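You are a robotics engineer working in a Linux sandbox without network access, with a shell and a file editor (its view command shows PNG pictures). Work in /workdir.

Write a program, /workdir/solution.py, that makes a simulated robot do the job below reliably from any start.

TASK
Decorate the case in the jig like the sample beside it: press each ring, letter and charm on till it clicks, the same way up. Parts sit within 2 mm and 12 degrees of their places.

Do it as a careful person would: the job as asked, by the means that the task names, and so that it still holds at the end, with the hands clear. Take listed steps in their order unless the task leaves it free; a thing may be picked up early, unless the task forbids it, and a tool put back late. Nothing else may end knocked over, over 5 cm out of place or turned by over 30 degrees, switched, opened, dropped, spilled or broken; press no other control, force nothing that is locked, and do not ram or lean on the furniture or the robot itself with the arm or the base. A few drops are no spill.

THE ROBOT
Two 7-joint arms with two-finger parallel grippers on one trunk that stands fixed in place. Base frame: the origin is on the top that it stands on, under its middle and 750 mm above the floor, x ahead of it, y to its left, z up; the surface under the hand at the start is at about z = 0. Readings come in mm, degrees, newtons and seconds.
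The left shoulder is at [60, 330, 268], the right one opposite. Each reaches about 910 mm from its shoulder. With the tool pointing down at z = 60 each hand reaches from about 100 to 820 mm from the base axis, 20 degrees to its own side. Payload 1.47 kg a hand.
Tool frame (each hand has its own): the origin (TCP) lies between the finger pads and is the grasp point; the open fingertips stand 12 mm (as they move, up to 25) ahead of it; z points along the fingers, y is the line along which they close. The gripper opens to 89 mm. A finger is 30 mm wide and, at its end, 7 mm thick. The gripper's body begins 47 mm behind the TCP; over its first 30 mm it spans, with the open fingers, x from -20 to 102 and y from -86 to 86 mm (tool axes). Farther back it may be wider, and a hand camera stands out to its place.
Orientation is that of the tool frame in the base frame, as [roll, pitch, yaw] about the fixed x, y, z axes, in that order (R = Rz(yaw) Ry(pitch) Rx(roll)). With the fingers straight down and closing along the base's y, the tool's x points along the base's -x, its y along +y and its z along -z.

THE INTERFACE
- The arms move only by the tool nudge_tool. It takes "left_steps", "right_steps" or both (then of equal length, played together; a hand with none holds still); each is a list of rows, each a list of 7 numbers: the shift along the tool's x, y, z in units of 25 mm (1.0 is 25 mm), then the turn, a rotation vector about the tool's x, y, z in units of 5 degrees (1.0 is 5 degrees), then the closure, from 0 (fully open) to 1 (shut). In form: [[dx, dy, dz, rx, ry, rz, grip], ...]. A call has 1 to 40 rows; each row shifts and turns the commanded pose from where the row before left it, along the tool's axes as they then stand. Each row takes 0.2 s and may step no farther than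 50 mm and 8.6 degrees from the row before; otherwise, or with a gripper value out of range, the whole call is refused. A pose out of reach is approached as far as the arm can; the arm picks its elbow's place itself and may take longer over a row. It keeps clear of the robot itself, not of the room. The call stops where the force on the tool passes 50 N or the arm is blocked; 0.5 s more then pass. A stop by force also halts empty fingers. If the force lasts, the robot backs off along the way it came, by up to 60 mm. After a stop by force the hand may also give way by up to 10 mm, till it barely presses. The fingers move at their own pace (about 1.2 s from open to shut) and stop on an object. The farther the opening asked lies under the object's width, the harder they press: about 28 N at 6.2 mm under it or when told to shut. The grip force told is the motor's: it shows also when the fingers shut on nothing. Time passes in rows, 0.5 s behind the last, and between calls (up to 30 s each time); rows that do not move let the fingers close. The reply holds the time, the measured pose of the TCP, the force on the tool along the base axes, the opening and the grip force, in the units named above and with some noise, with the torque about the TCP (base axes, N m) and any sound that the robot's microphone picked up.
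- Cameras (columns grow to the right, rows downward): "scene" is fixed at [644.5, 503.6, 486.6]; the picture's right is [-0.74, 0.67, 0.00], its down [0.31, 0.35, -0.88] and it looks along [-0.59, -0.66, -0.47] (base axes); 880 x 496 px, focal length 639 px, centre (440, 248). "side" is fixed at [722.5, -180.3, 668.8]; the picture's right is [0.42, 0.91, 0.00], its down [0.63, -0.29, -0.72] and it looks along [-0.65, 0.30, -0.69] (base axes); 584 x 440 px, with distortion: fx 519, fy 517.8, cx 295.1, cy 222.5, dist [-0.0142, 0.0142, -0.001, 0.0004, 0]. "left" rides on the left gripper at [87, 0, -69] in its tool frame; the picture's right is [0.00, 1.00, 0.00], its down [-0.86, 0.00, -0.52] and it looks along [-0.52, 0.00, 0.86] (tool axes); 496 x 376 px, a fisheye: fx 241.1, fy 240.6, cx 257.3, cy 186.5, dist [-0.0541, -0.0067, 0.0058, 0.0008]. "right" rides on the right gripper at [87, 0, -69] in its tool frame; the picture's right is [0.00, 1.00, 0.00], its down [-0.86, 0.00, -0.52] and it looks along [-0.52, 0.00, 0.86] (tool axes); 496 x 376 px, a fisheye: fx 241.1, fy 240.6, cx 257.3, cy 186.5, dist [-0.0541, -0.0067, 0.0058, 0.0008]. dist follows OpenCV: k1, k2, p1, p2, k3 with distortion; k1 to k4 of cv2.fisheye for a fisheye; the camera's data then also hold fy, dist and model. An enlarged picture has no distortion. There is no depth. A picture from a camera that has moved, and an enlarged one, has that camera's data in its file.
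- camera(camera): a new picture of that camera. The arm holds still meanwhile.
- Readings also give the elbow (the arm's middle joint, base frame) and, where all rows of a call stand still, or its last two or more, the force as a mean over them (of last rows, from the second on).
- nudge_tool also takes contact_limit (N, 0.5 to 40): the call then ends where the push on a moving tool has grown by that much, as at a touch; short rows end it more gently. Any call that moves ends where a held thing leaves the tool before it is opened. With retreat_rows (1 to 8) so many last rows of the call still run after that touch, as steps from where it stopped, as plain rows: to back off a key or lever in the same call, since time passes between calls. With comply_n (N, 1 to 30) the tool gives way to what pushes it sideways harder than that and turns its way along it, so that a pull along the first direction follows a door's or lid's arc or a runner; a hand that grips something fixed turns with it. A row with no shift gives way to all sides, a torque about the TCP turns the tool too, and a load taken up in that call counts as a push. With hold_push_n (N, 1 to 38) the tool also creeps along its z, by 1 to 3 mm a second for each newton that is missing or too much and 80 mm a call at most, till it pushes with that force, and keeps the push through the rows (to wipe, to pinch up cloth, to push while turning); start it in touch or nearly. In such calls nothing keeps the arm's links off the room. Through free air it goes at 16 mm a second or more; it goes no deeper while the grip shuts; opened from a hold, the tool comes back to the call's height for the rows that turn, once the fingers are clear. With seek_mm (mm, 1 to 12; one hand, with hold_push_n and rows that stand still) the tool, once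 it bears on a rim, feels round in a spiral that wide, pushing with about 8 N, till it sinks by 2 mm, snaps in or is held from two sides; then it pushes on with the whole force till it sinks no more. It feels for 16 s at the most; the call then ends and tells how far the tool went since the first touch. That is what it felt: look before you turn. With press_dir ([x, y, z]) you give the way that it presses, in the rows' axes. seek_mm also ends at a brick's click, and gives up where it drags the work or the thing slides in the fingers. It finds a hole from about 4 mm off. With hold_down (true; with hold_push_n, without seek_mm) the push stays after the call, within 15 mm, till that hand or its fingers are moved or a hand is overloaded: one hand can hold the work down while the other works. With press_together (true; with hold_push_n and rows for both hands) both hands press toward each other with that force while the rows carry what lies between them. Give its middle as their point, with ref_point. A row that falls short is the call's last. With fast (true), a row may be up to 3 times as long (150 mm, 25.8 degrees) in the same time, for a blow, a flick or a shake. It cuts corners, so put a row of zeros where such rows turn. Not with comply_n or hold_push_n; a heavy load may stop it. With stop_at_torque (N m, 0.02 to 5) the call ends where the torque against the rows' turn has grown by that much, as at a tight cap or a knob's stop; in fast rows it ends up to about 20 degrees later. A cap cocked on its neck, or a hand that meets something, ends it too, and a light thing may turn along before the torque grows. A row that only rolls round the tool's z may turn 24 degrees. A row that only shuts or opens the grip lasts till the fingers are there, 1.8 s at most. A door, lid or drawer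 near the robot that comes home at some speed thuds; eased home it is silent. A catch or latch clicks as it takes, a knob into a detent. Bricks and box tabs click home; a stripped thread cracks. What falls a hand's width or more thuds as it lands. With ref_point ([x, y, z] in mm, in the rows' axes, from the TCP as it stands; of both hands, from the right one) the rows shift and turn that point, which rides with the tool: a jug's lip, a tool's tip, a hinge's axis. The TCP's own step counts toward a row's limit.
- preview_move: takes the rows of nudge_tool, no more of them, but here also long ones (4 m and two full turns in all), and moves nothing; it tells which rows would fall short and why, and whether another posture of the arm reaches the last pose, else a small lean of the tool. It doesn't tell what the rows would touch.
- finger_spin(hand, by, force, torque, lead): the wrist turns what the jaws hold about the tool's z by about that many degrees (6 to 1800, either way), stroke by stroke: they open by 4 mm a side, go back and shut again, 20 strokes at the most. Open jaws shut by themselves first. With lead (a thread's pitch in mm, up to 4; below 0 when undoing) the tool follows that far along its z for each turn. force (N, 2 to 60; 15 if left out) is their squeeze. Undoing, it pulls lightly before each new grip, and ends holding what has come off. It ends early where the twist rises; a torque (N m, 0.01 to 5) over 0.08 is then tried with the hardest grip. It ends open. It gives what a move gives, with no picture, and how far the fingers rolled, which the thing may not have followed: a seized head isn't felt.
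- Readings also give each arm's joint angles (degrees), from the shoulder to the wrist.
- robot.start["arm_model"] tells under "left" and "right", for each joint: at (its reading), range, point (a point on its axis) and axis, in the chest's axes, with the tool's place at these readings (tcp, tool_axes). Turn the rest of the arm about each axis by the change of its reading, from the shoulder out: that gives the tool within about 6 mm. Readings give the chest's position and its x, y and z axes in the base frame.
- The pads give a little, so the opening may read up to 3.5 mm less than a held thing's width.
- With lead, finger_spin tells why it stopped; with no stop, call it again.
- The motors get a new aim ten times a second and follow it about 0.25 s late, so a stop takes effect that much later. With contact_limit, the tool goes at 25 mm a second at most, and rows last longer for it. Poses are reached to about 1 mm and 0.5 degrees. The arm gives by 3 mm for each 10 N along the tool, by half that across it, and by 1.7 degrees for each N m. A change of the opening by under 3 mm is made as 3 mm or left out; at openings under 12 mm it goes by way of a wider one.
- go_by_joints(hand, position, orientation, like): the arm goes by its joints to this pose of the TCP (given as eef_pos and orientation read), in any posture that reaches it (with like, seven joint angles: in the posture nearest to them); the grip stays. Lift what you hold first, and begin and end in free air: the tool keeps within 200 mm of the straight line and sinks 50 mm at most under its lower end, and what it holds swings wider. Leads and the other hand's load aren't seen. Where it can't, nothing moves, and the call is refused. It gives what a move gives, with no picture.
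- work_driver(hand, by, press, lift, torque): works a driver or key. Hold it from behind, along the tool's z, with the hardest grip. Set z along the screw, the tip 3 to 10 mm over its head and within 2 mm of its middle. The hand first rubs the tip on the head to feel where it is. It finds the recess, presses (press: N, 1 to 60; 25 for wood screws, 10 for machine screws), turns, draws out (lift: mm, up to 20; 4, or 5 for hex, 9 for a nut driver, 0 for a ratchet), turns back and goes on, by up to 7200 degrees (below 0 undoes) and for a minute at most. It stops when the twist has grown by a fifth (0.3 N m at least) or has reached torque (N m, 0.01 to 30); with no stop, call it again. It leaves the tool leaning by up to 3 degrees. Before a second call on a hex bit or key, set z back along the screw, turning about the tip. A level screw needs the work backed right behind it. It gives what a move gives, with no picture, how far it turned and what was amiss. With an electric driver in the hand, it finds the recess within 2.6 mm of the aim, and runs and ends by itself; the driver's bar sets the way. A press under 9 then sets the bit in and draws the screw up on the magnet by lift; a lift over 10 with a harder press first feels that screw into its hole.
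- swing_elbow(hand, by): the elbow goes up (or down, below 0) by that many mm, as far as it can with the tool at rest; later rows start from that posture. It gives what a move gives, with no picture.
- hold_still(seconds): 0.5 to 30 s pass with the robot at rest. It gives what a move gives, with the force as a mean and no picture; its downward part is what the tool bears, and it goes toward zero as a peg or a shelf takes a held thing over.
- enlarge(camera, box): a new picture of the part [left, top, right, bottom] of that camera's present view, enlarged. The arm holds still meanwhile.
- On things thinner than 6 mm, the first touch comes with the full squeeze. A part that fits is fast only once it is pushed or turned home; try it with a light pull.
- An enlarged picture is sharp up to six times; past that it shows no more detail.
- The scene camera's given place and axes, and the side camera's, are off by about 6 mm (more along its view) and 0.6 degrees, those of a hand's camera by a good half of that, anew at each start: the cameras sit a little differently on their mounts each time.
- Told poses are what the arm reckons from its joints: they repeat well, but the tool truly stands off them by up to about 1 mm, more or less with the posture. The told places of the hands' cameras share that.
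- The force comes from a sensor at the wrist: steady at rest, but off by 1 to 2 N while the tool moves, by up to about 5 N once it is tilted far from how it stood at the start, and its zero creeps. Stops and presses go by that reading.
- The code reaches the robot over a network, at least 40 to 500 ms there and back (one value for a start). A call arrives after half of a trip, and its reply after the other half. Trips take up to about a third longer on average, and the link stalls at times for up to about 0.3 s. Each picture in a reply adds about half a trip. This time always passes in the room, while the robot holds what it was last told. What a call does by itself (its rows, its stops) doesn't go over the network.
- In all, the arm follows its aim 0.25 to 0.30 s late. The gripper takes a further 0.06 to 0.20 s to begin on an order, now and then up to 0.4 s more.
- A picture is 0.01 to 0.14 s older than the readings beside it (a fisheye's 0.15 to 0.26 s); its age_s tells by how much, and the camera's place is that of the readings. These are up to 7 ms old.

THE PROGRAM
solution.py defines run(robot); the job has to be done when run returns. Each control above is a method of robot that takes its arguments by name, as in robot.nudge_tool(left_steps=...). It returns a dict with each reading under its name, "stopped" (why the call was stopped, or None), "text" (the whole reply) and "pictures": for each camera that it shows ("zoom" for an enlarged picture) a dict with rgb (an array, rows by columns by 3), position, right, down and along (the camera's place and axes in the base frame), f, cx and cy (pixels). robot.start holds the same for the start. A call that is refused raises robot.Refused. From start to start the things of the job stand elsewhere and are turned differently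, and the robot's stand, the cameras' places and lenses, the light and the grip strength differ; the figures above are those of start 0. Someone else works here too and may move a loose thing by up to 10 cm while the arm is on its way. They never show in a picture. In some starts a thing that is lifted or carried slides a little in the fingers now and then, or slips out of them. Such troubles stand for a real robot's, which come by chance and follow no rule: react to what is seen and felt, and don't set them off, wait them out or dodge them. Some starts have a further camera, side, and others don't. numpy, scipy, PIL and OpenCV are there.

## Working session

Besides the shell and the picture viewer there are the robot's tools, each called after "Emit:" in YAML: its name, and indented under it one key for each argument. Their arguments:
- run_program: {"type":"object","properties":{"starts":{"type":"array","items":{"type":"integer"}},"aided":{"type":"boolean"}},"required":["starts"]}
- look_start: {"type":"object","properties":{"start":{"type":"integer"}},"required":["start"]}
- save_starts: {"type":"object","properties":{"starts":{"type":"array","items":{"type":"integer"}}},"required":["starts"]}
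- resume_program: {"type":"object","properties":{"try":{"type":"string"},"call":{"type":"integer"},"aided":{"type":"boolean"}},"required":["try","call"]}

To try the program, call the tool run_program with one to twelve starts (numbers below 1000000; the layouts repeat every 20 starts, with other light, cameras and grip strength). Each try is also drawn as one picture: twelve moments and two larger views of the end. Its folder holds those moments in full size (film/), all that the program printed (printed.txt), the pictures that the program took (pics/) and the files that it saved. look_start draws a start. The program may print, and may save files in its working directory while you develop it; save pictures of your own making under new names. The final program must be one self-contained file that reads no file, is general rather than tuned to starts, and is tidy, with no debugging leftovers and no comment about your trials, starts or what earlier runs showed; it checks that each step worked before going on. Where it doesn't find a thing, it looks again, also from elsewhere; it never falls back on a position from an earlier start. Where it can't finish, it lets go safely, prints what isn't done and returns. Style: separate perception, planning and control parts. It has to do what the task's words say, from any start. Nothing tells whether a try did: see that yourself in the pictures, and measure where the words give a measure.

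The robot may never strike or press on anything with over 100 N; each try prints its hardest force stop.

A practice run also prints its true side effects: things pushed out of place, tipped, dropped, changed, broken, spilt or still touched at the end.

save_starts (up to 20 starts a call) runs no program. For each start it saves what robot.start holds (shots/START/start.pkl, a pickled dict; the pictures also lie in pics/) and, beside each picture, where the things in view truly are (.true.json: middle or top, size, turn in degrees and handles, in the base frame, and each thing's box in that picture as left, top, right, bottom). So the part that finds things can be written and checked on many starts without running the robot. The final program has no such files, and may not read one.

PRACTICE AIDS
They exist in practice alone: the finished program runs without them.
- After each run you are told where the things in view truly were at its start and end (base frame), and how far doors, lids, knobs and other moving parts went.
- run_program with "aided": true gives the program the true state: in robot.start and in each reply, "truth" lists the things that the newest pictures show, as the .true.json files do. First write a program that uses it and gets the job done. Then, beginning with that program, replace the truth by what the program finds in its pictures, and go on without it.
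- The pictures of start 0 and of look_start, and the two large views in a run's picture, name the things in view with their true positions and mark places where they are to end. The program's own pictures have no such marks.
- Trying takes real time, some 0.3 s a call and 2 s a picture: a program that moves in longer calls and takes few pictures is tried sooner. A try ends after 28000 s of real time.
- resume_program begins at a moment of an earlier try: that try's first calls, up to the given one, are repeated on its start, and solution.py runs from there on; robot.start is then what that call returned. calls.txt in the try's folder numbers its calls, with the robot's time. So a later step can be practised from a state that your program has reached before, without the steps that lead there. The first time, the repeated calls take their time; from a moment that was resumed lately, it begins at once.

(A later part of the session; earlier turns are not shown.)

Emit:
run_program:
  starts: [0,1,2,12,13,15,16,17,18]
  aided: true

```text
start 0: the program ran to its end; ended at 4471 s after 3037 calls; force stops 0; side effects: none; picture: runs/023_start0/film.png
truly, at the start (base frame, mm): lens ring middle [321.0, 145.0, 29.0], turned -90.0 degrees; lens ring middle [271.0, 95.0, 29.0], turned -90.0 degrees; lens ring middle [371.0, -69.0, 29.0], turned -90.0 degrees; star charm middle [222.0, -69.0, 30.0], turned -90.0 degrees; gem charm middle [371.0, 145.0, 30.0], turned -90.0 degrees; red letter tile middle [271.0, -117.0, 30.0], turned -90.0 degrees; yellow letter tile middle [221.0, 145.0, 30.0], turned -90.0 degrees; yellow letter tile middle [321.0, -117.0, 30.0], turned -90.0 degrees; blue letter tile middle [371.0, 95.0, 30.0], turned -90.0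 degrees; blue letter tile middle [271.0, -69.0, 30.0], turned -90.0 degrees; green letter tile middle [321.0, 95.0, 30.0], turned -90.0 degrees; orange letter tile middle [371.0, -117.0, 30.0], turned -90.0 degrees; heart charm middle [220.0, -117.0, 30.0], turned -90.0 degrees; finger ring holder middle [271.0, 145.0, 30.0], turned -90.0 degrees; flower charm middle [321.0, -69.0, 30.0], turned -90.0 degrees; sample case middle [321.0, -195.0, 15.0], turned -90.0 degrees
truly, at the end (base frame, mm): lens ring middle [385.0, 34.0, 34.0], turned -90.0 degrees; lens ring middle [343.0, 34.0, 34.0], turned -90.0 degrees; lens ring middle [364.0, 34.0, 34.0], turned -90.0 degrees; star charm middle [384.0, -6.0, 34.0], turned -90.0 degrees; gem charm middle [351.0, -6.0, 35.0], turned -90.0 degrees; red letter tile middle [317.0, 39.0, 34.0], turned -90.0 degrees; yellow letter tile middle [317.0, 21.0, 34.0], turned -90.0 degrees; yellow letter tile middle [320.0, -98.0, 10.0], turned 91.0 degrees; blue letter tile middle [334.0, 9.0, 38.0], turned -89.0 degrees; blue letter tile middle [288.0, 30.0, 34.0], turned -90.0 degrees; green letter tile middle [295.0, 83.0, 10.0], turned 128.0 degrees; orange letter tile middle [288.0, -6.0, 34.0], turned -90.0 degrees; heart charm middle [257.0, 39.0, 34.0], turned -90.0 degrees; finger ring holder middle [257.0, 12.0, 35.0], turned -90.0 degrees; flower charm middle [257.0, -15.0, 34.0], turned -90.0 degrees; sealer time dial middle [407.0, 500.0, 34.0], turned to -45.0 degrees (shut -45.0, open 45.0)
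truly, parts that move: sealer time dial turns from -45 (shut) to 45 (open) degrees: -45 at the start, -45 to -45 on the way, -45 at the end; curing lamp start key slides from 0 (shut) to 2 (open) mm: -0 at the start, -0 to -0 on the way, -0 at the end; print key slides from 0 (shut) to 2 (open) mm: -0 at the start, -0 to -0 on the way, -0 at the end; parcel scale tare button slides from 0 (shut) to 2 (open) mm: -0 at the start, -0 to -0 on the way, -0 at the end; sealer arm turns from -20 (shut) to 0 (open) degrees: -20 at the start, -20 to -20 on the way, -20 at the end
start 0 /workdir/runs/023_start0
DROPPED the letter at (-29, 4) mm from the case's middle [303.43  53.56  56.35] []
Setback with the letter at (-29, 4) mm from the case's middle: dropped on purpose
Setback with the letter at (-29, 4) mm from the case's middle: no loose part for it was found
Setback with the letter at (-29, 4) mm from the case's middle: no loose part for it was found
DROPPED the letter at (-0, 13) mm from the case's middle [320.17 -74.42  56.41] [('yellow letter tile', [320.0, -98.0, 10.0], 91.0, 180)]
Setback with the letter at (-0, 13) mm from the case's middle: dropped on purpose
Setback with the letter at (-0, -5) mm from the case's middle: no loose part for it was found
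Setback with the letter at (-0, -5) mm from the case's middle: no loose part for it was found
DROPPED the letter at (-0, -23) mm from the case's middle [331.2   12.96  56.25] [('yellow letter tile', [318.0, 20.0, 34.0], -90.0, 0), ('blue letter tile', [338.0, 13.0, 38.0], -94.0, 90)]
Setback with the letter at (-0, -23) mm from the case's middle: dropped on purpose
Setback with the letter at (-0, -23) mm from the case's middle: no loose part for it was found
Setback with the letter at (-0, -23) mm from the case's middle: no loose part for it was found
DROPPED the lens ring at (47, 26) mm from the case's middle [366.73 -17.84  53.94] [('lens ring', [368.0, -16.0, 34.0], -90.0, 0)]
Setback with the lens ring at (47, 26) mm from the case's middle: dropped on purpose
Not done: the letter at (-0, -5) mm from the case's middle
Not done: the letter at (-29, 4) mm from the case's middle
Not done: the letter at (-0, -23) mm from the case's middle
12 of 15 parts are on.
cpu 1891 views 1330

start 1: the program ran to its end; ended at 2925 s after 2128 calls; force stops 0; side effects: none; picture: runs/023_start1/film.png
truly, at the start (base frame, mm): lens ring middle [321.0, 95.0, 29.0], turned -90.0 degrees; lens ring middle [271.0, 45.0, 29.0], turned -90.0 degrees; lens ring middle [371.0, -119.0, 29.0], turned -90.0 degrees; star charm middle [222.0, -119.0, 30.0], turned -90.0 degrees; gem charm middle [371.0, 95.0, 30.0], turned -90.0 degrees; red letter tile middle [271.0, -167.0, 30.0], turned -90.0 degrees; yellow letter tile middle [221.0, 95.0, 30.0], turned -90.0 degrees; yellow letter tile middle [321.0, -167.0, 30.0], turned -90.0 degrees; blue letter tile middle [371.0, 45.0, 30.0], turned -90.0 degrees; blue letter tile middle [271.0, -119.0, 30.0],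 turned -90.0 degrees; green letter tile middle [321.0, 45.0, 30.0], turned -90.0 degrees; orange letter tile middle [371.0, -167.0, 30.0], turned -90.0 degrees; heart charm middle [220.0, -167.0, 30.0], turned -90.0 degrees; finger ring holder middle [271.0, 95.0, 30.0], turned -90.0 degrees; flower charm middle [321.0, -119.0, 30.0], turned -90.0 degrees; sample case middle [321.0, -245.0, 15.0], turned -90.0 degrees
truly, at the end (base frame, mm): lens ring middle [365.0, -16.0, 34.0], turned -90.0 degrees; lens ring middle [255.0, 39.0, 11.0], turned -32.0 degrees; lens ring middle [344.0, -16.0, 34.0], turned -90.0 degrees; star charm middle [385.0, -56.0, 34.0], turned -90.0 degrees; gem charm middle [352.0, 28.0, 10.0], turned 99.0 degrees; red letter tile middle [318.0, -11.0, 34.0], turned -90.0 degrees; yellow letter tile middle [244.0, 59.0, 10.0], turned -92.0 degrees; yellow letter tile middle [318.0, -29.0, 34.0], turned -90.0 degrees; blue letter tile middle [318.0, -65.0, 34.0], turned -91.0 degrees; blue letter tile middle [289.0, -20.0, 34.0], turned -90.0 degrees; green letter tile middle [289.0, -38.0, 34.0], turned -89.0 degrees; orange letter tile middle [289.0, -56.0, 34.0], turned -90.0 degrees; heart charm middle [257.0, -11.0, 34.0], turned -90.0 degrees; finger ring holder middle [237.0, 25.0, 10.0], turned -26.0 degrees; flower charm middle [258.0, -65.0, 34.0], turned -91.0 degrees; sealer time dial middle [405.0, 476.0, 34.0], turned to -45.0 degrees (shut -45.0, open 45.0)
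truly, parts that move: sealer time dial turns from -45 (shut) to 45 (open) degrees: -45 at the start, -45 to -45 on the way, -45 at the end; print key slides from 0 (shut) to 2 (open) mm: -0 at the start, -0 to -0 on the way, -0 at the end; curing lamp start key slides from 0 (shut) to 2 (open) mm: -0 at the start, -0 to -0 on the way, -0 at the end; sealer arm turns from -20 (shut) to 0 (open) degrees: -20 at the start, -20 to -20 on the way, -20 at the end; parcel scale tare button slides from 0 (shut) to 2 (open) mm: -0 at the start, -0 to -0 on the way, -0 at the end
om the case's middle [264.91  42.23  57.13] [('lens ring', [255.0, 39.0, 13.0], -30.0, 149)]
Setback with the ring holder at (-62, 1) mm from the case's middle: dropped on purpose
Setback with the ring holder at (-62, 1) mm from the case's middle: the part is no longer where it was
Setback with the ring holder at (-62, 1) mm from the case's middle: no loose part for it was found
DROPPED the letter at (-31, -17) mm from the case's middle [287.71 -56.51  56.63] [('green letter tile', [288.0, -38.0, 34.0], -89.0, 0), ('orange letter tile', [288.0, -57.0, 36.0], -91.0, 0)]
Setback with the letter at (-31, -17) mm from the case's middle: dropped on purpose
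DROPPED the letter at (-2, -8) mm from the case's middle [245.38  59.35  56.55] [('lens ring', [255.0, 39.0, 13.0], -30.0, 150), ('yellow letter tile', [244.0, 59.0, 10.0], -92.0, 0)]
Setback with the letter at (-2, -8) mm from the case's middle: dropped on purpose
Setback with the letter at (-2, -8) mm from the case's middle: the fingers met something
Setback with the letter at (-2, -8) mm from the case's middle: the fingers met something
Setback with the letter at (-2, -8) mm from the case's middle: the fingers met something
   ! right t1654 F [0.4, 0.3, 1.7] w 14.8  [317.3 -65.4  59.2] stopped in row 5 (right hand): the force on the tool changed by as much as was asked; the commanded pose now lies on the row's line, as far along as the tool got ['heard: thud']
Setback with the lens ring at (66, 23) mm from the case's middle: no loose part for it was found
Setback with the lens ring at (66, 23) mm from the case's middle: no loose part for it was found
DROPPED the gem at (32, -17) mm from the case's middle [359.14   4.92  56.18] [('lens ring', [365.0, -16.0, 34.0], -90.0, 0), ('lens ring', [344.0, -16.0, 34.0], -90.0, 0), ('gem charm', [352.0, 28.0, 10.0], 99.0, 180)]
Setback with the gem at (32, -17) mm from the case's middle: dropped on purpose
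Setback with the gem at (32, -17) mm from the case's middle: the part is no longer where it was
Setback with the gem at (32, -17) mm from the case's middle: the part is no longer where it was
Setback with the gem at (32, -17) mm from the case's middle: the part is no longer where it was
Not done: the lens ring at (66, 23) mm from the case's middle
Not done: the ring holder at (-62, 1) mm from the case's middle
Not done: the letter at (-2, -8) mm from the case's middle
Not done: the gem at (32, -17) mm from the case's middle
11 of 15 parts are on.
cpu 1155 views 936

start 2: the program ran to its end; ended at 2395 s after 1742 calls; force stops 0; side effects: none; picture: runs/023_start2/film.png
truly, at the start (base frame, mm): lens ring middle [321.0, -55.0, 29.0], turned -90.0 degrees; lens ring middle [271.0, -105.0, 29.0], turned -90.0 degrees; lens ring middle [371.0, -269.0, 29.0], turned -90.0 degrees; star charm middle [222.0, -269.0, 30.0], turned -90.0 degrees; gem charm middle [371.0, -55.0, 30.0], turned -90.0 degrees; red letter tile middle [271.0, -317.0, 30.0], turned -90.0 degrees; yellow letter tile middle [221.0, -55.0, 30.0], turned -90.0 degrees; yellow letter tile middle [321.0, -317.0, 30.0], turned -90.0 degrees; blue letter tile middle [371.0, -105.0, 30.0], turned -90.0 degrees; blue letter tile middle [271.0, -269.0, 30.0], turned -90.0 degrees; green letter tile middle [321.0, -105.0, 30.0], turned -90.0 degrees; orange letter tile middle [371.0, -317.0, 30.0], turned -90.0 degrees; heart charm middle [220.0, -317.0, 30.0], turned -90.0 degrees; finger ring holder middle [271.0, -55.0, 30.0], turned -90.0 degrees; flower charm middle [321.0, -269.0, 30.0], turned -90.0 degrees; parcel scale tare button middle [514.0, -515.0, 19.0],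 slid to -0.0 (shut 0.0, open 2.0)
truly, at the end (base frame, mm): lens ring middle [385.0, -167.0, 34.0], turned -91.0 degrees; lens ring middle [343.0, -167.0, 34.0], turned -89.0 degrees; lens ring middle [364.0, -167.0, 34.0], turned -90.0 degrees; star charm middle [384.0, -207.0, 34.0], turned -90.0 degrees; gem charm middle [351.0, -207.0, 35.0], turned -92.0 degrees; red letter tile middle [302.0, -252.0, 10.0], turned 119.0 degrees; yellow letter tile middle [317.0, -180.0, 34.0], turned -90.0 degrees; yellow letter tile middle [317.0, -198.0, 34.0], turned -90.0 degrees; blue letter tile middle [317.0, -216.0, 34.0], turned -90.0 degrees; blue letter tile middle [288.0, -171.0, 34.0], turned -90.0 degrees; green letter tile middle [288.0, -189.0, 34.0], turned -90.0 degrees; orange letter tile middle [288.0, -207.0, 34.0], turned -90.0 degrees; heart charm middle [257.0, -162.0, 34.0], turned -90.0 degrees; finger ring holder middle [257.0, -189.0, 35.0], turned -90.0 degrees; flower charm middle [283.0, -246.0, 10.0], turned 167.0 degrees; sponge middle [300.0, -500.0, 16.0]
truly, parts that move: parcel scale tare button slides from 0 (shut) to 2 (open) mm: -0 at the start, -0 to -0 on the way, -0 at the end; curing lamp start key slides from 0 (shut) to 2 (open) mm: -0 at the start, -0 to -0 on the way, -0 at the end; print key slides from 0 (shut) to 2 (open) mm: -0 at the start, -0 to -0 on the way, -0 at the end; sealer arm turns from -20 (shut) to 0 (open) degrees: -20 at the start, -20 to -20 on the way, -20 at the end
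start 2 /workdir/runs/023_start2
DROPPED the flower at (-62, -25) mm from the case's middle [ 311.61 -261.13   55.86] [('decorating board', [321.0, -233.0, 14.0], -90.0, 0)]
Setback with the flower at (-62, -25) mm from the case's middle: dropped on purpose
Setback with the flower at (-62, -25) mm from the case's middle: the fingers met something
Setback with the flower at (-62, -25) mm from the case's middle: the fingers met something
Setback with the flower at (-62, -25) mm from the case's middle: the fingers met something
DROPPED the letter at (-3, 29) mm from the case's middle [ 296.11 -229.9    55.62] [('red letter tile', [302.0, -252.0, 10.0], 119.0, 180), ('flower charm', [283.0, -246.0, 10.0], 167.0, 180)]
Setback with the letter at (-3, 29) mm from the case's middle: dropped on purpose
Setback with the letter at (-3, 29) mm from the case's middle: no loose part for it was found
Setback with the letter at (-3, 29) mm from the case's middle: no loose part for it was found
DROPPED the lens ring at (23, 24) mm from the case's middle [ 336.03 -160.46   54.14] [('lens ring', [335.0, -160.0, 35.0], -90.0, 11), ('yellow letter tile', [318.0, -180.0, 34.0], -90.0, 0)]
Setback with the lens ring at (23, 24) mm from the case's middle: dropped on purpose
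DROPPED the lens ring at (66, 24) mm from the case's middle [343.16 -93.4   54.02] [('lens ring', [344.0, -93.0, 9.0], -90.0, 0)]
Setback with the lens ring at (66, 24) mm from the case's middle: dropped on purpose
DROPPED the gem at (31, -16) mm from the case's middle [ 361.01 -122.44   55.98] [('gem charm', [362.0, -125.0, 10.0], -95.0, 0)]
Setback with the gem at (31, -16) mm from the case's middle: dropped on purpose
Setback with the gem at (31, -16) mm from the case's middle: the fingers met something
Setback with the gem at (31, -16) mm from the case's middle: the fingers met something
Not done: the letter at (-3, 29) mm from the case's middle
Not done: the flower at (-62, -25) mm from the case's middle
13 of 15 parts are on.
cpu 793 views 713

start 12: the program ran to its end; ended at 1749 s after 1119 calls; force stops 0; side effects: none; picture: runs/023_start12/film.png
truly, at the start (base frame, mm): lens ring middle [271.0, -5.0, 29.0], turned -90.0 degrees; lens ring middle [221.0, -55.0, 29.0], turned -90.0 degrees; lens ring middle [321.0, -219.0, 29.0], turned -90.0 degrees; star charm middle [172.0, -219.0, 30.0], turned -90.0 degrees; gem charm middle [321.0, -5.0, 30.0], turned -90.0 degrees; red letter tile middle [221.0, -267.0, 30.0], turned -90.0 degrees; yellow letter tile middle [171.0, -5.0, 30.0], turned -90.0 degrees; yellow letter tile middle [271.0, -267.0, 30.0], turned -90.0 degrees; blue letter tile middle [321.0, -55.0, 30.0], turned -90.0 degrees; blue letter tile middle [221.0, -219.0, 30.0], turned -90.0 degrees; green letter tile middle [271.0, -55.0, 30.0], turned -90.0 degrees; orange letter tile middle [321.0, -267.0, 30.0], turned -90.0 degrees; heart charm middle [170.0, -267.0, 30.0], turned -90.0 degrees; finger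 ring holder middle [221.0, -5.0, 30.0], turned -90.0 degrees; flower charm middle [271.0, -219.0, 30.0], turned -90.0 degrees; print key middle [527.0, -28.0, 83.0], slid to -0.0 (shut 0.0, open 2.0)
truly, at the end (base frame, mm): lens ring middle [336.0, -117.0, 34.0], turned -90.0 degrees; lens ring middle [294.0, -117.0, 34.0], turned -90.0 degrees; lens ring middle [315.0, -117.0, 34.0], turned -90.0 degrees; star charm middle [335.0, -157.0, 34.0], turned -90.0 degrees; gem charm middle [302.0, -157.0, 35.0], turned -90.0 degrees; red letter tile middle [268.0, -112.0, 34.0], turned -90.0 degrees; yellow letter tile middle [268.0, -148.0, 34.0], turned -90.0 degrees; yellow letter tile middle [268.0, -130.0, 34.0], turned -90.0 degrees; blue letter tile middle [239.0, -121.0, 34.0], turned -90.0 degrees; blue letter tile middle [268.0, -166.0, 34.0], turned -90.0 degrees; green letter tile middle [239.0, -139.0, 34.0], turned -90.0 degrees; orange letter tile middle [239.0, -157.0, 34.0], turned -90.0 degrees; heart charm middle [207.0, -112.0, 34.0], turned -90.0 degrees; finger ring holder middle [208.0, -139.0, 35.0], turned -90.0 degrees; flower charm middle [208.0, -166.0, 34.0], turned -90.0 degrees; sealer arm middle [514.0, 344.0, 152.0], turned to -20.0 degrees (shut -20.0, open 0.0)
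truly, parts that move: print key slides from 0 (shut) to 2 (open) mm: -0 at the start, -0 to -0 on the way, -0 at the end; sealer arm turns from -20 (shut) to 0 (open) degrees: -20 at the start, -20 to -20 on the way, -20 at the end; curing lamp start key slides from 0 (shut) to 2 (open) mm: -0 at the start, -0 to -0 on the way, -0 at the end; parcel scale tare button slides from 0 (shut) to 2 (open) mm: -0 at the start, -0 to -0 on the way, -0 at the end
start 12 /workdir/runs/023_start12
Setback with the letter at (-5, 20) mm from the case's middle: no loose part for it was found
Setback with the letter at (-5, 20) mm from the case's middle: the part is no longer where it was
15 of 15 parts are on.
cpu 472 views 453

start 13: the program ran to its end; ended at 931 s after 634 calls; force stops 0; side effects: none; picture: runs/023_start13/film.png
truly, at the start (base frame, mm): lens ring middle [271.0, -5.0, 29.0], turned -90.0 degrees; lens ring middle [221.0, -55.0, 29.0], turned -90.0 degrees; lens ring middle [321.0, -219.0, 29.0], turned -90.0 degrees; star charm middle [172.0, -219.0, 30.0], turned -90.0 degrees; gem charm middle [321.0, -5.0, 30.0], turned -90.0 degrees; red letter tile middle [221.0, -267.0, 30.0], turned -90.0 degrees; yellow letter tile middle [171.0, -5.0, 30.0], turned -90.0 degrees; yellow letter tile middle [271.0, -267.0, 30.0], turned -90.0 degrees; blue letter tile middle [321.0, -55.0, 30.0], turned -90.0 degrees; blue letter tile middle [221.0, -219.0, 30.0], turned -90.0 degrees; green letter tile middle [271.0, -55.0, 30.0], turned -90.0 degrees; orange letter tile middle [321.0, -267.0, 30.0], turned -90.0 degrees; heart charm middle [170.0, -267.0, 30.0], turned -90.0 degrees; finger ring holder middle [221.0, -5.0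, 30.0], turned -90.0 degrees; flower charm middle [271.0, -219.0, 30.0], turned -90.0 degrees; print key middle [527.0, -28.0, 83.0], slid to -0.0 (shut 0.0, open 2.0)
truly, at the end (base frame, mm): lens ring middle [335.0, -117.0, 34.0], turned -90.0 degrees; lens ring middle [293.0, -117.0, 34.0], turned -90.0 degrees; lens ring middle [314.0, -117.0, 34.0], turned -90.0 degrees; star charm middle [334.0, -157.0, 34.0], turned -91.0 degrees; gem charm middle [301.0, -157.0, 35.0], turned -90.0 degrees; red letter tile middle [268.0, -112.0, 34.0], turned -90.0 degrees; yellow letter tile middle [267.0, -130.0, 34.0], turned -90.0 degrees; yellow letter tile middle [267.0, -148.0, 34.0], turned -90.0 degrees; blue letter tile middle [238.0, -121.0, 34.0], turned -91.0 degrees; blue letter tile middle [267.0, -166.0, 34.0], turned -91.0 degrees; green letter tile middle [238.0, -139.0, 34.0], turned -90.0 degrees; orange letter tile middle [238.0, -157.0, 34.0], turned -90.0 degrees; heart charm middle [207.0, -112.0, 34.0], turned -90.0 degrees; finger ring holder middle [207.0, -139.0, 35.0], turned -90.0 degrees; flower charm middle [207.0, -166.0, 34.0], turned -91.0 degrees; sealer arm middle [514.0, 350.0, 152.0], turned to -20.0 degrees (shut -20.0, open 0.0)
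truly, parts that move: print key slides from 0 (shut) to 2 (open) mm: -0 at the start, -0 to -0 on the way, -0 at the end; sealer arm turns from -20 (shut) to 0 (open) degrees: -20 at the start, -20 to -20 on the way, -20 at the end
start 13 /workdir/runs/023_start13
15 of 15 parts are on.
cpu 115 views 195

start 15: the program ran to its end; ended at 900 s after 642 calls; force stops 0; side effects: none; picture: runs/023_start15/film.png
truly, at the start (base frame, mm): lens ring middle [271.0, -5.0, 29.0], turned -90.0 degrees; lens ring middle [221.0, -55.0, 29.0], turned -90.0 degrees; lens ring middle [321.0, -219.0, 29.0], turned -90.0 degrees; star charm middle [172.0, -219.0, 30.0], turned -90.0 degrees; gem charm middle [321.0, -5.0, 30.0], turned -90.0 degrees; red letter tile middle [221.0, -267.0, 30.0], turned -90.0 degrees; yellow letter tile middle [171.0, -5.0, 30.0], turned -90.0 degrees; yellow letter tile middle [271.0, -267.0, 30.0], turned -90.0 degrees; blue letter tile middle [321.0, -55.0, 30.0], turned -90.0 degrees; blue letter tile middle [221.0, -219.0, 30.0], turned -90.0 degrees; green letter tile middle [271.0, -55.0, 30.0], turned -90.0 degrees; orange letter tile middle [321.0, -267.0, 30.0], turned -90.0 degrees; heart charm middle [170.0, -267.0, 30.0], turned -90.0 degrees; finger ring holder middle [221.0, -5.0, 30.0], turned -90.0 degrees; flower charm middle [271.0, -219.0, 30.0], turned -90.0 degrees; print key middle [527.0, -28.0, 83.0], slid to -0.0 (shut 0.0, open 2.0)
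truly, at the end (base frame, mm): lens ring middle [335.0, -116.0, 34.0], turned -90.0 degrees; lens ring middle [293.0, -116.0, 34.0], turned -90.0 degrees; lens ring middle [314.0, -116.0, 34.0], turned -90.0 degrees; star charm middle [334.0, -156.0, 34.0], turned -90.0 degrees; gem charm middle [301.0, -156.0, 35.0], turned -90.0 degrees; red letter tile middle [267.0, -111.0, 34.0], turned -90.0 degrees; yellow letter tile middle [267.0, -129.0, 34.0], turned -90.0 degrees; yellow letter tile middle [267.0, -147.0, 34.0], turned -90.0 degrees; blue letter tile middle [238.0, -120.0, 34.0], turned -90.0 degrees; blue letter tile middle [267.0, -165.0, 34.0], turned -90.0 degrees; green letter tile middle [238.0, -138.0, 34.0], turned -90.0 degrees; orange letter tile middle [238.0, -156.0, 34.0], turned -90.0 degrees; heart charm middle [206.0, -111.0, 34.0], turned -89.0 degrees; finger ring holder middle [207.0, -138.0, 35.0], turned -90.0 degrees; flower charm middle [207.0, -165.0, 34.0], turned -91.0 degrees; sealer arm middle [514.0, 350.0, 152.0], turned to -20.0 degrees (shut -20.0, open 0.0)
truly, parts that move: print key slides from 0 (shut) to 2 (open) mm: -0 at the start, -0 to -0 on the way, -0 at the end; sealer arm turns from -20 (shut) to 0 (open) degrees: -20 at the start, -20 to -20 on the way, -20 at the end; curing lamp start key slides from 0 (shut) to 2 (open) mm: -0 at the start, -0 to -0 on the way, -0 at the end
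start 15 /workdir/runs/023_start15
15 of 15 parts are on.
cpu 124 views 200

start 16: the program ran to its end; ended at 1044 s after 622 calls; force stops 0; side effects: none; picture: runs/023_start16/film.png
truly, at the start (base frame, mm): lens ring middle [271.0, -5.0, 29.0], turned -90.0 degrees; lens ring middle [221.0, -55.0, 29.0], turned -90.0 degrees; lens ring middle [321.0, -219.0, 29.0], turned -90.0 degrees; star charm middle [172.0, -219.0, 30.0], turned -90.0 degrees; gem charm middle [321.0, -5.0, 30.0], turned -90.0 degrees; red letter tile middle [221.0, -267.0, 30.0], turned -90.0 degrees; yellow letter tile middle [171.0, -5.0, 30.0], turned -90.0 degrees; yellow letter tile middle [271.0, -267.0, 30.0], turned -90.0 degrees; blue letter tile middle [321.0, -55.0, 30.0], turned -90.0 degrees; blue letter tile middle [221.0, -219.0, 30.0], turned -90.0 degrees; green letter tile middle [271.0, -55.0, 30.0], turned -90.0 degrees; orange letter tile middle [321.0, -267.0, 30.0], turned -90.0 degrees; heart charm middle [170.0, -267.0, 30.0], turned -90.0 degrees; finger ring holder middle [221.0, -5.0, 30.0], turned -90.0 degrees; flower charm middle [271.0, -219.0, 30.0], turned -90.0 degrees; parcel scale tare button middle [464.0, -465.0, 19.0], slid to -0.0 (shut 0.0, open 2.0)
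truly, at the end (base frame, mm): lens ring middle [336.0, -117.0, 34.0], turned -90.0 degrees; lens ring middle [294.0, -117.0, 34.0], turned -90.0 degrees; lens ring middle [315.0, -117.0, 34.0], turned -89.0 degrees; star charm middle [335.0, -157.0, 34.0], turned -90.0 degrees; gem charm middle [302.0, -157.0, 35.0], turned -90.0 degrees; red letter tile middle [268.0, -112.0, 34.0], turned -90.0 degrees; yellow letter tile middle [268.0, -148.0, 34.0], turned -90.0 degrees; yellow letter tile middle [268.0, -130.0, 34.0], turned -90.0 degrees; blue letter tile middle [268.0, -166.0, 34.0], turned -90.0 degrees; blue letter tile middle [239.0, -121.0, 34.0], turned -90.0 degrees; green letter tile middle [239.0, -139.0, 34.0], turned -90.0 degrees; orange letter tile middle [239.0, -157.0, 34.0], turned -90.0 degrees; heart charm middle [207.0, -112.0, 34.0], turned -90.0 degrees; finger ring holder middle [208.0, -139.0, 35.0], turned -90.0 degrees; flower charm middle [208.0, -166.0, 34.0], turned -90.0 degrees; sealer arm middle [515.0, 350.0, 152.0], turned to -20.0 degrees (shut -20.0, open 0.0)
truly, parts that move: parcel scale tare button slides from 0 (shut) to 2 (open) mm: -0 at the start, -0 to -0 on the way, -0 at the end; print key slides from 0 (shut) to 2 (open) mm: -0 at the start, -0 to -0 on the way, -0 at the end; sealer arm turns from -20 (shut) to 0 (open) degrees: -20 at the start, -20 to -20 on the way, -20 at the end; curing lamp start key slides from 0 (shut) to 2 (open) mm: -0 at the start, -0 to -0 on the way, -0 at the end
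start 16 /workdir/runs/023_start16
15 of 15 parts are on.
cpu 114 views 197

start 17: the program ran to its end; ended at 835 s after 650 calls; force stops 0; side effects: none; picture: runs/023_start17/film.png
truly, at the start (base frame, mm): lens ring middle [271.0, 45.0, 29.0], turned -90.0 degrees; lens ring middle [221.0, -5.0, 29.0], turned -90.0 degrees; lens ring middle [321.0, -169.0, 29.0], turned -90.0 degrees; star charm middle [172.0, -169.0, 30.0], turned -90.0 degrees; gem charm middle [321.0, 45.0, 30.0], turned -90.0 degrees; red letter tile middle [221.0, -217.0, 30.0], turned -90.0 degrees; yellow letter tile middle [171.0, 45.0, 30.0], turned -90.0 degrees; yellow letter tile middle [271.0, -217.0, 30.0], turned -90.0 degrees; blue letter tile middle [321.0, -5.0, 30.0], turned -90.0 degrees; blue letter tile middle [221.0, -169.0, 30.0], turned -90.0 degrees; green letter tile middle [271.0, -5.0, 30.0], turned -90.0 degrees; orange letter tile middle [321.0, -217.0, 30.0], turned -90.0 degrees; heart charm middle [170.0, -217.0, 30.0], turned -90.0 degrees; finger ring holder middle [221.0, 45.0, 30.0], turned -90.0 degrees; flower charm middle [271.0, -169.0, 30.0], turned -90.0 degrees; print key middle [527.0, 22.0, 83.0], slid to -0.0 (shut 0.0, open 2.0)
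truly, at the end (base frame, mm): lens ring middle [336.0, -66.0, 34.0], turned -90.0 degrees; lens ring middle [294.0, -66.0, 34.0], turned -90.0 degrees; lens ring middle [315.0, -66.0, 34.0], turned -90.0 degrees; star charm middle [335.0, -106.0, 34.0], turned -90.0 degrees; gem charm middle [302.0, -106.0, 35.0], turned -90.0 degrees; red letter tile middle [268.0, -61.0, 34.0], turned -90.0 degrees; yellow letter tile middle [268.0, -79.0, 34.0], turned -90.0 degrees; yellow letter tile middle [268.0, -97.0, 34.0], turned -90.0 degrees; blue letter tile middle [268.0, -115.0, 34.0], turned -90.0 degrees; blue letter tile middle [239.0, -70.0, 34.0], turned -90.0 degrees; green letter tile middle [239.0, -88.0, 34.0], turned -90.0 degrees; orange letter tile middle [239.0, -106.0, 34.0], turned -90.0 degrees; heart charm middle [207.0, -61.0, 34.0], turned -88.0 degrees; finger ring holder middle [208.0, -88.0, 35.0], turned -90.0 degrees; flower charm middle [208.0, -115.0, 34.0], turned -91.0 degrees; sealer arm middle [514.0, 400.0, 152.0], turned to -20.0 degrees (shut -20.0, open 0.0)
truly, parts that move: print key slides from 0 (shut) to 2 (open) mm: -0 at the start, -0 to -0 on the way, -0 at the end; sealer arm turns from -20 (shut) to 0 (open) degrees: -20 at the start, -20 to -20 on the way, -20 at the end; curing lamp start key slides from 0 (shut) to 2 (open) mm: -0 at the start, -0 to -0 on the way, -0 at the end
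start 17 /workdir/runs/023_start17
15 of 15 parts are on.
cpu 124 views 199

start 18: the program ran to its end; ended at 845 s after 641 calls; force stops 0; side effects: none; picture: runs/023_start18/film.png
truly, at the start (base frame, mm): lens ring middle [321.0, -5.0, 29.0], turned -90.0 degrees; lens ring middle [271.0, -55.0, 29.0], turned -90.0 degrees; lens ring middle [371.0, -219.0, 29.0], turned -90.0 degrees; star charm middle [222.0, -219.0, 30.0], turned -90.0 degrees; gem charm middle [371.0, -5.0, 30.0], turned -90.0 degrees; red letter tile middle [271.0, -267.0, 30.0], turned -90.0 degrees; yellow letter tile middle [221.0, -5.0, 30.0], turned -90.0 degrees; yellow letter tile middle [321.0, -267.0, 30.0], turned -90.0 degrees; blue letter tile middle [371.0, -55.0, 30.0], turned -90.0 degrees; blue letter tile middle [271.0, -219.0, 30.0], turned -90.0 degrees; green letter tile middle [321.0, -55.0, 30.0], turned -90.0 degrees; orange letter tile middle [371.0, -267.0, 30.0], turned -90.0 degrees; heart charm middle [220.0, -267.0, 30.0], turned -90.0 degrees; finger ring holder middle [271.0, -5.0, 30.0], turned -90.0 degrees; flower charm middle [321.0, -219.0, 30.0], turned -90.0 degrees; sample case middle [321.0, -345.0, 15.0], turned -90.0 degrees
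truly, at the end (base frame, mm): lens ring middle [385.0, -116.0, 34.0], turned -90.0 degrees; lens ring middle [343.0, -116.0, 34.0], turned -90.0 degrees; lens ring middle [364.0, -116.0, 34.0], turned -89.0 degrees; star charm middle [384.0, -156.0, 34.0], turned -90.0 degrees; gem charm middle [351.0, -156.0, 35.0], turned -91.0 degrees; red letter tile middle [317.0, -111.0, 34.0], turned -90.0 degrees; yellow letter tile middle [317.0, -129.0, 34.0], turned -91.0 degrees; yellow letter tile middle [317.0, -147.0, 34.0], turned -90.0 degrees; blue letter tile middle [288.0, -120.0, 34.0], turned -90.0 degrees; blue letter tile middle [317.0, -165.0, 34.0], turned -91.0 degrees; green letter tile middle [288.0, -138.0, 34.0], turned -90.0 degrees; orange letter tile middle [288.0, -156.0, 34.0], turned -90.0 degrees; heart charm middle [257.0, -111.0, 34.0], turned -90.0 degrees; finger ring holder middle [257.0, -138.0, 35.0], turned -90.0 degrees; flower charm middle [257.0, -165.0, 34.0], turned -90.0 degrees; sponge middle [300.0, -450.0, 16.0]
start 18 /workdir/runs/023_start18
15 of 15 parts are on.
cpu 118 views 197
```

```bash
cd /workdir && grep -v "touch\|press\|held\|parked\|    stud" runs/023_start12/log.txt | cut -c1-330 | head -120
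```

```text
>> start 12 /workdir/runs/023_start12
mount 12 (array([-3.37, -0.53, -1.76]), array([0.03, 0.29, 0.16]), 15, np.float64(31.1), np.float64(0.1))
calibrated left 30.2 t 62.2
mount 12 (array([-0.01, -6.13,  0.62]), array([-0.16, -0.25,  0.11]), 15, np.float64(29.9), np.float64(0.09))
calibrated right 30.4 t 123.9
inspect right [ 274. -348.   33.] t 141.5 view 55 ['lens ring[ 334.7 -322.9   23.9]0.97', 'lens ring[ 292.9 -323.    23.9]0.98', 'lens ring[ 313.7 -322.9   24. ]0.98', 'ring holder[ 207.  -344.9   25.5]0.87', 'heart[ 206.9 -318.1   24.9]0.88', 'letter[ 238.  -345.2   25.2]0.82', 'letter[ 238.  -363.    25.4]0.86', 'flower[ 207. 
sample [ 272.28 -337.58   25.03] -0.0 jig [ 272.5 -130.5   30.2] 0.0 
   lens ring   [62.5  14.71] -0.0 [-0.03 -0.06 -1.13] q 0.97 13
   lens ring   [20.49 14.7 ] -0.0 [ 0.12 -0.1  -1.08] q 0.98 17
   lens ring   [41.48 14.7 ] -0.0 [-0.01 -0.02 -1.07] q 0.98 14
   ring holder [-65.24  -7.4 ] -0.0 [-0.03  0.08  0.46] q 0.87 1
   heart       [-65.21  19.41] -0.1 [-0.2   0.11 -0.14] q 0.88 60
   letter      [-34.31  -7.4 ] 0.1 [ 0.   -0.19  0.13] q 0.82 39
   letter      [-34.31 -25.34] 0.1 [ 0.04 -0.06  0.35] q 0.86 112
   flower      [-65.18 -34.28] -0.0 [-0.08 -0.07 -0.07] q 0.76 32
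   letter      [-34.31  10.56] 0.4 [-0.07  0.26  0.22] q 0.87 48
   letter      [-5.45  1.68] 0.0 [ 0.08 -0.06  0.36] q 0.91 94
   letter      [ -5.38 -34.31] -0.1 [ 0.04 -0.12  0.22] q 0.82 50
   letter      [ -5.47 -16.33] 0.0 [ 0.12 -0.04  0.28] q 0.89 92
   gem         [ 28.53 -25.3 ] 0.3 [0.07 0.04 0.94] q 0.86 119
   letter      [-5.35 19.56] -0.2 [-0.11  0.18  0.21] q 0.90 81
   star        [ 60.4  -25.22] 0.1 [0.05 0.05 0.33] q 0.80 88
inspect left [197. -26.  30.] t 201.5 view 66 ['lens ring[221.3 -54.7  30.9]0.95', 'letter[171.1  -4.7  33. ]0.92', 'ring holder[221.2  -4.6  33. ]0.82', 'lens ring[271.4  -4.7  30.8]0.92', 'letter[271.6 -54.7  32.4]0.84']
== the letter at (-34, -7) mm from the case's middle likeness 0.99 0.99 t 202
    part [271.56 -54.69  32.43] (array([-0.41,  0.19,  0.55]), np.float64(-0.0)) [('green letter tile', [271.0, -55.0, 30.0], -90.0, 0)]
PICK the letter at (-34, -7) mm from the case's middle left yaw 90 dir 0 off 0 part [271.14 -54.51  32.98] -0.0 view 69 t227 F [-0.3, 0.5, 0.3] w 14.8 
== the ring holder at (-65, -7) mm from the case's middle likeness -0.07 -0.45 t 247
    part [221.18  -4.62  33.  ] (array([ 0.03, -0.22,  0.9 ]), np.float64(0.0)) [('finger ring holder', [221.0, -5.0, 30.0], -90.0, 0)]
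PICK the ring holder at (-65, -7) mm from the case's middle left yaw 180 dir 90 off 0 part [221.22  -4.84  33.9 ] 0.0 view 74 t266 F [-0.2, 0.6, 0.2] w 26.8 CLICK
inspect right [ 317. -236.   30.] t 307.9 view 85 ['lens ring[ 320.8 -219.    33. ]0.98', 'letter[ 270.9 -267.2   34.4]0.93', 'letter[ 320.8 -267.1   34.5]0.93', 'flower[ 271.  -219.2   34.5]0.85']
== the flower at (-65, -34) mm from the case's middle likeness 1.00 1.00 t 308
    part [ 270.96 -219.15   34.46] (array([ 0.38,  0.36, -1.16]), np.float64(0.1)) [('flower charm', [271.0, -219.0, 30.0], -90.0, 0)]
PICK the flower at (-65, -34) mm from the case's middle left yaw 120 dir 30 off -7 part [ 271.34 -218.79   33.3 ] 0.1 view 88 t341 F [-0.5, 0.4, 0.2] w 16.8 CLICK
inspect left [317. -26.  30.] t 374.1 view 97 ['lens ring[271.2  -4.8  31.6]0.94', 'letter[321.2 -54.6  33.8]0.88', 'gem[321.2  -4.8  33.9]0.82']
inspect left [ 197. -131.   30.] t 398.4 view 105 ['lens ring[ 165.6 -146.8    6.4]0.59', 'None[ 171. -129.   35.]', 'lens ring[221.3 -54.6  31.7]0.93']
inspect left [ 317. -131.   30.] t 421.7 view 117 ['None[ 336. -111.   12.]', 'None[ 291. -111.   12.]', 'None[ 313. -111.   12.]', 'letter[321.1 -54.6  33.2]0.86']
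inspect left [ 197. -351.   30.] t 453.7 view 127 ['None[ 166. -340.   12.]', 'None[ 167. -386.   35.]', 'None[ 166. -356.   12.]']
inspect right [197.  89.  30.] t 471.6 view 128 []
inspect right [ 317. -351.   30.] t 481.1 view 129 []
inspect right [317.  89.  30.] t 507.8 view 139 ['None[367. 103.  12.]', 'None[362. 120.  35.]', 'None[380.  68.  35.]']
inspect left [ 77. -26.  30.] t 526.7 view 140 []
inspect right [77. 89. 30.] t 542.9 view 141 []
inspect right [ 437. -236.   30.] t 567.8 view 150 ['ring holder[ 495.1 -211.9   64.8]0.82', 'None[ 444. -191.   12.]', 'None[ 494. -172.   35.]']
inspect right [437. -26.  30.] t 587.7 view 154 ['None[457.  31.  12.]']
inspect right [ 437. -351.   30.] t 621.2 view 165 ['None[ 470. -399.   35.]', 'letter[ 468.8 -387.3   19.2]0.55', 'None[ 470. -413.   35.]']
inspect left [437.  89.  30.] t 661.1 view 181 ['None[399.  90.  35.]', 'None[367. 117.  12.]', 'None[397. 109.  35.]', 'None[399.  63.  35.]', 'None[374.  87.  35.]']
inspect left [  77. -131.   30.] t 675.8 view 182 []
inspect right [ 437. -131.   30.] t 714.9 view 201 ['None[ 494. -146.   35.]', 'None[ 497. -169.   35.]', 'None[ 504. -182.   12.]', 'None[ 447. -165.   35.]', 'None[ 445. -186.   12.]', 'None[ 504. -160.   12.]']
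>> Setback with the letter at (-5, 20) mm from the case's middle: no loose part for it was found
RECOVER [ 460.6 -130.6  195.4] t715 F [-0.7, 0.2, 0.1] w 28.0  view 201
inspect right [ 461. -131.   30.] t 756.9 view 220 ['None[ 492. -137.   35.]', 'None[ 486. -167.   12.]', 'None[ 445. -185.   35.]', 'None[ 492. -182.   12.]', 'None[ 493. -153.   35.]', 'None[ 493. -122.   35.]']
inspect right [ 437. -131.   30.] t 794.2 view 236 ['None[ 496. -138.   35.]', 'None[ 491. -168.   12.]', 'None[ 496. -153.   35.]', 'None[ 497. -181.   12.]', 'None[ 495. -123.   35.]']
inspect right [437. -26.  30.] t 821.8 view 243 ['None[490. -24.  12.]', 'None[455.  36.  12.]']
inspect right [ 437. -236.   30.] t 844.7 view 249 ['ring holder[ 495.1 -211.9   65.7]0.79', 'None[ 442. -182.   35.]']
inspect left [ 317. -131.   30.] t 876.8 view 259 ['None[ 341. -109.   12.]', 'None[ 318. -109.   12.]', 'None[ 295. -109.   12.]']
inspect left [317. -26.  30.] t 894.2 view 266 ['lens ring[271.1  -4.7  31.8]0.94', 'letter[321.1 -54.5  33.5]0.87', 'gem[321.2  -4.7  33.9]0.78']
inspect right [ 317. -236.   30.] t 930.9 view 276 ['lens ring[ 321.2 -218.7   33.3]0.98', 'letter[ 271.  -266.8   34.5]0.92', 'letter[ 321.1 -266.7   34.6]0.93', 'None[ 279. -218.   35.]']
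inspect left [437.  89.  30.] t 965.3 view 289 ['None[403.  57.  35.]', 'None[368. 115.  12.]', 'None[383. 100.  12.]', 'None[401. 137.  35.]']
inspect right [ 437. -351.   30.] t 1005.8 view 299 ['letter[ 468.9 -388.5   25.7]0.56', 'heart[ 470.7 -400.2   25.5]0.59', 'None[ 370. -387.   35.]']
inspect right [317.  89.  30.] t 1041.8 view 321 ['None[384. 116.  35.]', 'None[369. 104.  12.]', 'None[349. 152.  35.]', 'None[363. 124.  35.]', 'None[363.  94.  35.]', 'None[386.  72.  35.]', 'None[386. 153.  35.]']
inspect right [ 317. -351.   30.] t 1060.3 view 322 []
inspect left [ 197. -131.   30.] t 1091.5 view 331 ['letter[ 237.5 -138.2   38.8]0.84', 'None[ 166. -147.   12.]', 'None[ 164. -128.   12.]']
inspect left [197. -26.  30.] t 1114.8 view 339 ['letter[171.1  -5.   34.3]0.92', 'lens ring[221.  -54.7  32.3]0.93', 'None[262. -54.  35.]']
inspect left [ 197. -236.   30.] t 1146.8 view 350 ['letter[ 223.1 -264.7   17.5]0.58', 'None[ 228. -212.   12.]', 'heart[ 171.2 -266.9   33.4]0.86', 'None[ 173. -212.   12.]']
== the letter at (-5, 20) mm from the case's middle likeness 0.81 1.00 t 1147
    part [ 223.09 -264.66   17.52] None [('red letter tile', [221.0, -267.0, 30.0], -90.0, 0)]
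>> Setback with the letter at (-5, 20) mm from the case's middle: the part is no longer where it was
RECOVER [ 223.3 -264.5   74.7] t1175 F [-0.2, 0.7, -0.4] w 24.0  view 353
inspect left [ 223. -264.   30.] t 1201.5 view 362 ['letter[ 271.1 -266.9   33. ]0.93', 'letter[ 221.2 -218.7   33.5]0.85', 'letter[ 221.2 -266.6   33.6]0.86', 'star[ 171.3 -218.9   33.4]0.79']
== the letter at (-5, 20) mm from the case's middle likeness 0.98 1.00 t 1202
    part [ 221.24 -266.64   33.58] (array([ 0.08, -0.41,  0.24]), np.float64(-0.0)) [('red letter tile', [221.0, -267.0, 30.0], -90.0, 0)]
PICK the letter at (-5, 20) mm from the case's middle left yaw 90 dir 0 off 0 part [ 221.33 -267.05   33.82] -0.0 view 365 t1231 F [-0.6, 0.8, -0.1] w 14.8 CLICK
== the letter at (-5, 2) mm from the case's middle likeness 0.99 1.00 t 1252
    part [ 271.04 -266.81   34.49] (array([ 0.2 , -0.12, -0.82]), np.float64(-0.0)) [('yellow letter tile', [271.0, -267.0, 30.0], -90.0, 0)]
PICK the letter at (-5, 2) mm from the case's middle left yaw 90 dir 0 off -7 part [ 271.23 -266.93   33.67] -0.0 view 370 t1269 F [-0.8, 0.3, 0.1] w 14.8 CLICK
== the letter at (-34, -25) mm from the case's middle likeness 0.98 1.00 t 1290
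    part [ 321.06 -266.73   34.6 ] (array([-0.1 , -0.23, -0.35]), np.float64(0.0)) [('orange letter tile', [321.0, -267.0, 30.0], -90.0, 0)]
PICK the letter at (-34, -25) mm from the case's middle right yaw -90 dir 0 off -7 part [ 320.96 -266.96   34.25] 0.0 view 375 t1316 F [-0.2, 0.7, -0.7] w 14.8 
== the letter at (-5, -16) mm from the case's middle likeness 0.99 1.00 t 1335
    part [171.09  -4.97  34.29] (array([ 0.19, -0.08, -0.35]), np.float64(0.1)) [('yellow letter tile', [171.0, -5.0, 30.0], -90.0, 0)]
PICK the letter at (-5, -16) mm from the case's middle left yaw 90 dir 0 off -7 part [171.28  -5.05  33.94] 0.1 view 380 t1361 F [-0.7, 0.6, 0.0] w 14.8 CLICK
== the letter at (-5, -34) mm from the case's middle likeness 0.99 1.00 t 1378
    part [ 221.22 -218.7    33.49] (array([ 0.15, -0.46,  0.59]), np.float64(-0.1)) [('blue letter tile', [221.0, -219.0, 30.0], -90.0, 0)]
PICK the letter at (-5, -34) mm from the case's middle left yaw 90 dir 0 off -7 part [ 221.38 -219.16   34.08] -0.1 view 385 t1394 F [-0.7, 0.9, 0.2] w 14.8 CLICK
== the letter at (-34, 11) mm from the case's middle likeness 0.98 1.00 t 1414
    part [321.11 -54.54  33.49] (array([ 0.09, -0.14, -0.66]), np.float64(-0.1)) [('blue letter tile', [321.0, -55.0, 30.0], -90.0, 0)]
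PICK the letter at (-34, 11) mm from the case's middle left yaw 90 dir 0 off 7 part [321.2  -54.69  32.83] -0.1 view 390 t1430 F [-0.7, 0.6, 0.1] w 14.8 CLICK
== the heart at (-65, 19) mm from the case's middle likeness 0.60 1.00 t 1449
    part [ 171.15 -266.91   33.38] (array([ 0.02,  0.2 , -0.96]), np.float64(0.0)) [('heart charm', [170.0, -267.0, 30.0], -90.0, 0)]
PICK the heart at (-65, 19) mm from the case's middle left yaw 90 dir 0 off 7 part [ 171.18 -266.7    32.42] 0.0 view 395 t1466 F [-0.9, 0.8, 0.3] w 16.4 CLICK
== the lens ring at (20, 15) mm from the case's middle likeness 0.93 0.99 t 1488
    part [220.98 -54.73  32.27] (array([ 0.36, -0.45,  0.24]), np.float64(0.0)) [('lens ring', [221.0, -55.0, 29.0], -90.0, 0)]
PICK the lens ring at (20, 15) mm from the case's middle right yaw -180 dir 90 off -3.5 part [221.34 -55.18  32.51] 0.0 view 400 t1513 F [-0.3, 0.5, -0.5] w 17.6 CLICK
== the lens ring at (41, 15) mm from the case's middle likeness 0.91 0.98 t 1534
    part [ 321.21 -218.73   33.25] (array([ 0.21, -0.48, -0.81]), np.float64(0.0)) [('lens ring', [321.0, -219.0, 29.0], -90.0, 0)]
PICK the lens ring at (41, 15) mm from the case's middle right yaw -180 dir 90 off -3.5 part [ 321.42 -219.2    32.44] 0.0 view 405 t1550 F [-0.4, 0.6, -0.6] w 17.6 CLICK
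== the lens ring at (62, 15) mm from the case's middle likeness 0.87 0.93 t 1569
    part [271.12  -4.7   31.78] (array([ 0.08, -0.52,  0.71]), np.float64(0.0)) [('lens ring', [271.0, -5.0, 29.0], -90.0, 0)]
PICK the lens ring at (62, 15) mm from the case's middle right yaw 180 dir 90 off -3.5 part [271.2   -5.22  32.49] 0.0 view 410 t1585 F [-0.4, 0.4, -0.5] w 17.6 CLICK
== the star at (60, -25) mm from the case's middle likeness 0.37 1.00 t 1605
    part [ 171.35 -218.88   33.37] (array([ 0.21, -0.2 ,  0.3 ]), np.float64(0.0)) [('star charm', [172.0, -219.0, 30.0], -90.0, 0)]
PICK the star at (60, -25) mm from the case's middle left yaw 162 dir 72 off 0 part [ 171.56 -219.08   33.68] 0.0 view 415 t1634 F [-1.0, 0.5, 0.1] w 19.6 CLICK
== the gem at (29, -25) mm from the case's middle likeness 0.42 1.00 t 1655
    part [321.17  -4.68  33.88] (array([-0.04, -0.4 , -0.28]), np.float64(0.3)) [('gem charm', [321.0, -5.0, 30.0], -90.0, 0)]
PICK the gem at (29, -25) mm from the case's middle left yaw 165 dir 75 off 0 part [321.12  -5.08  33.6 ] 0.3 view 420 t1672 F [-1.2, 0.5, 0.0] w 16.8 CLICK
inspect left [ 273. -131.   30.] t 1708.6 view 453 ['lens ring[ 335.7 -116.5   37.3]0.94', 'lens ring[ 293.8 -116.4   37.3]0.94', 'lens ring[ 314.7 -116.5   37.5]0.94', 'ring holder[ 208.  -138.5   39.2]0.85', 'heart[ 207.9 -111.5   38.9]0.80', 'letter[ 239.  -138.2   38.8]0.66', 'letter[ 239.1 -156.4   39.4]0.78', 'flower[ 208.
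RECOVER [ 206.8 -159.5  195. ] t1709 F [-1.0, 0.5, 0.3] w 20.8 CLICK view 453
>> 15 of 15 parts are on.
>> cpu 472 views 453
```

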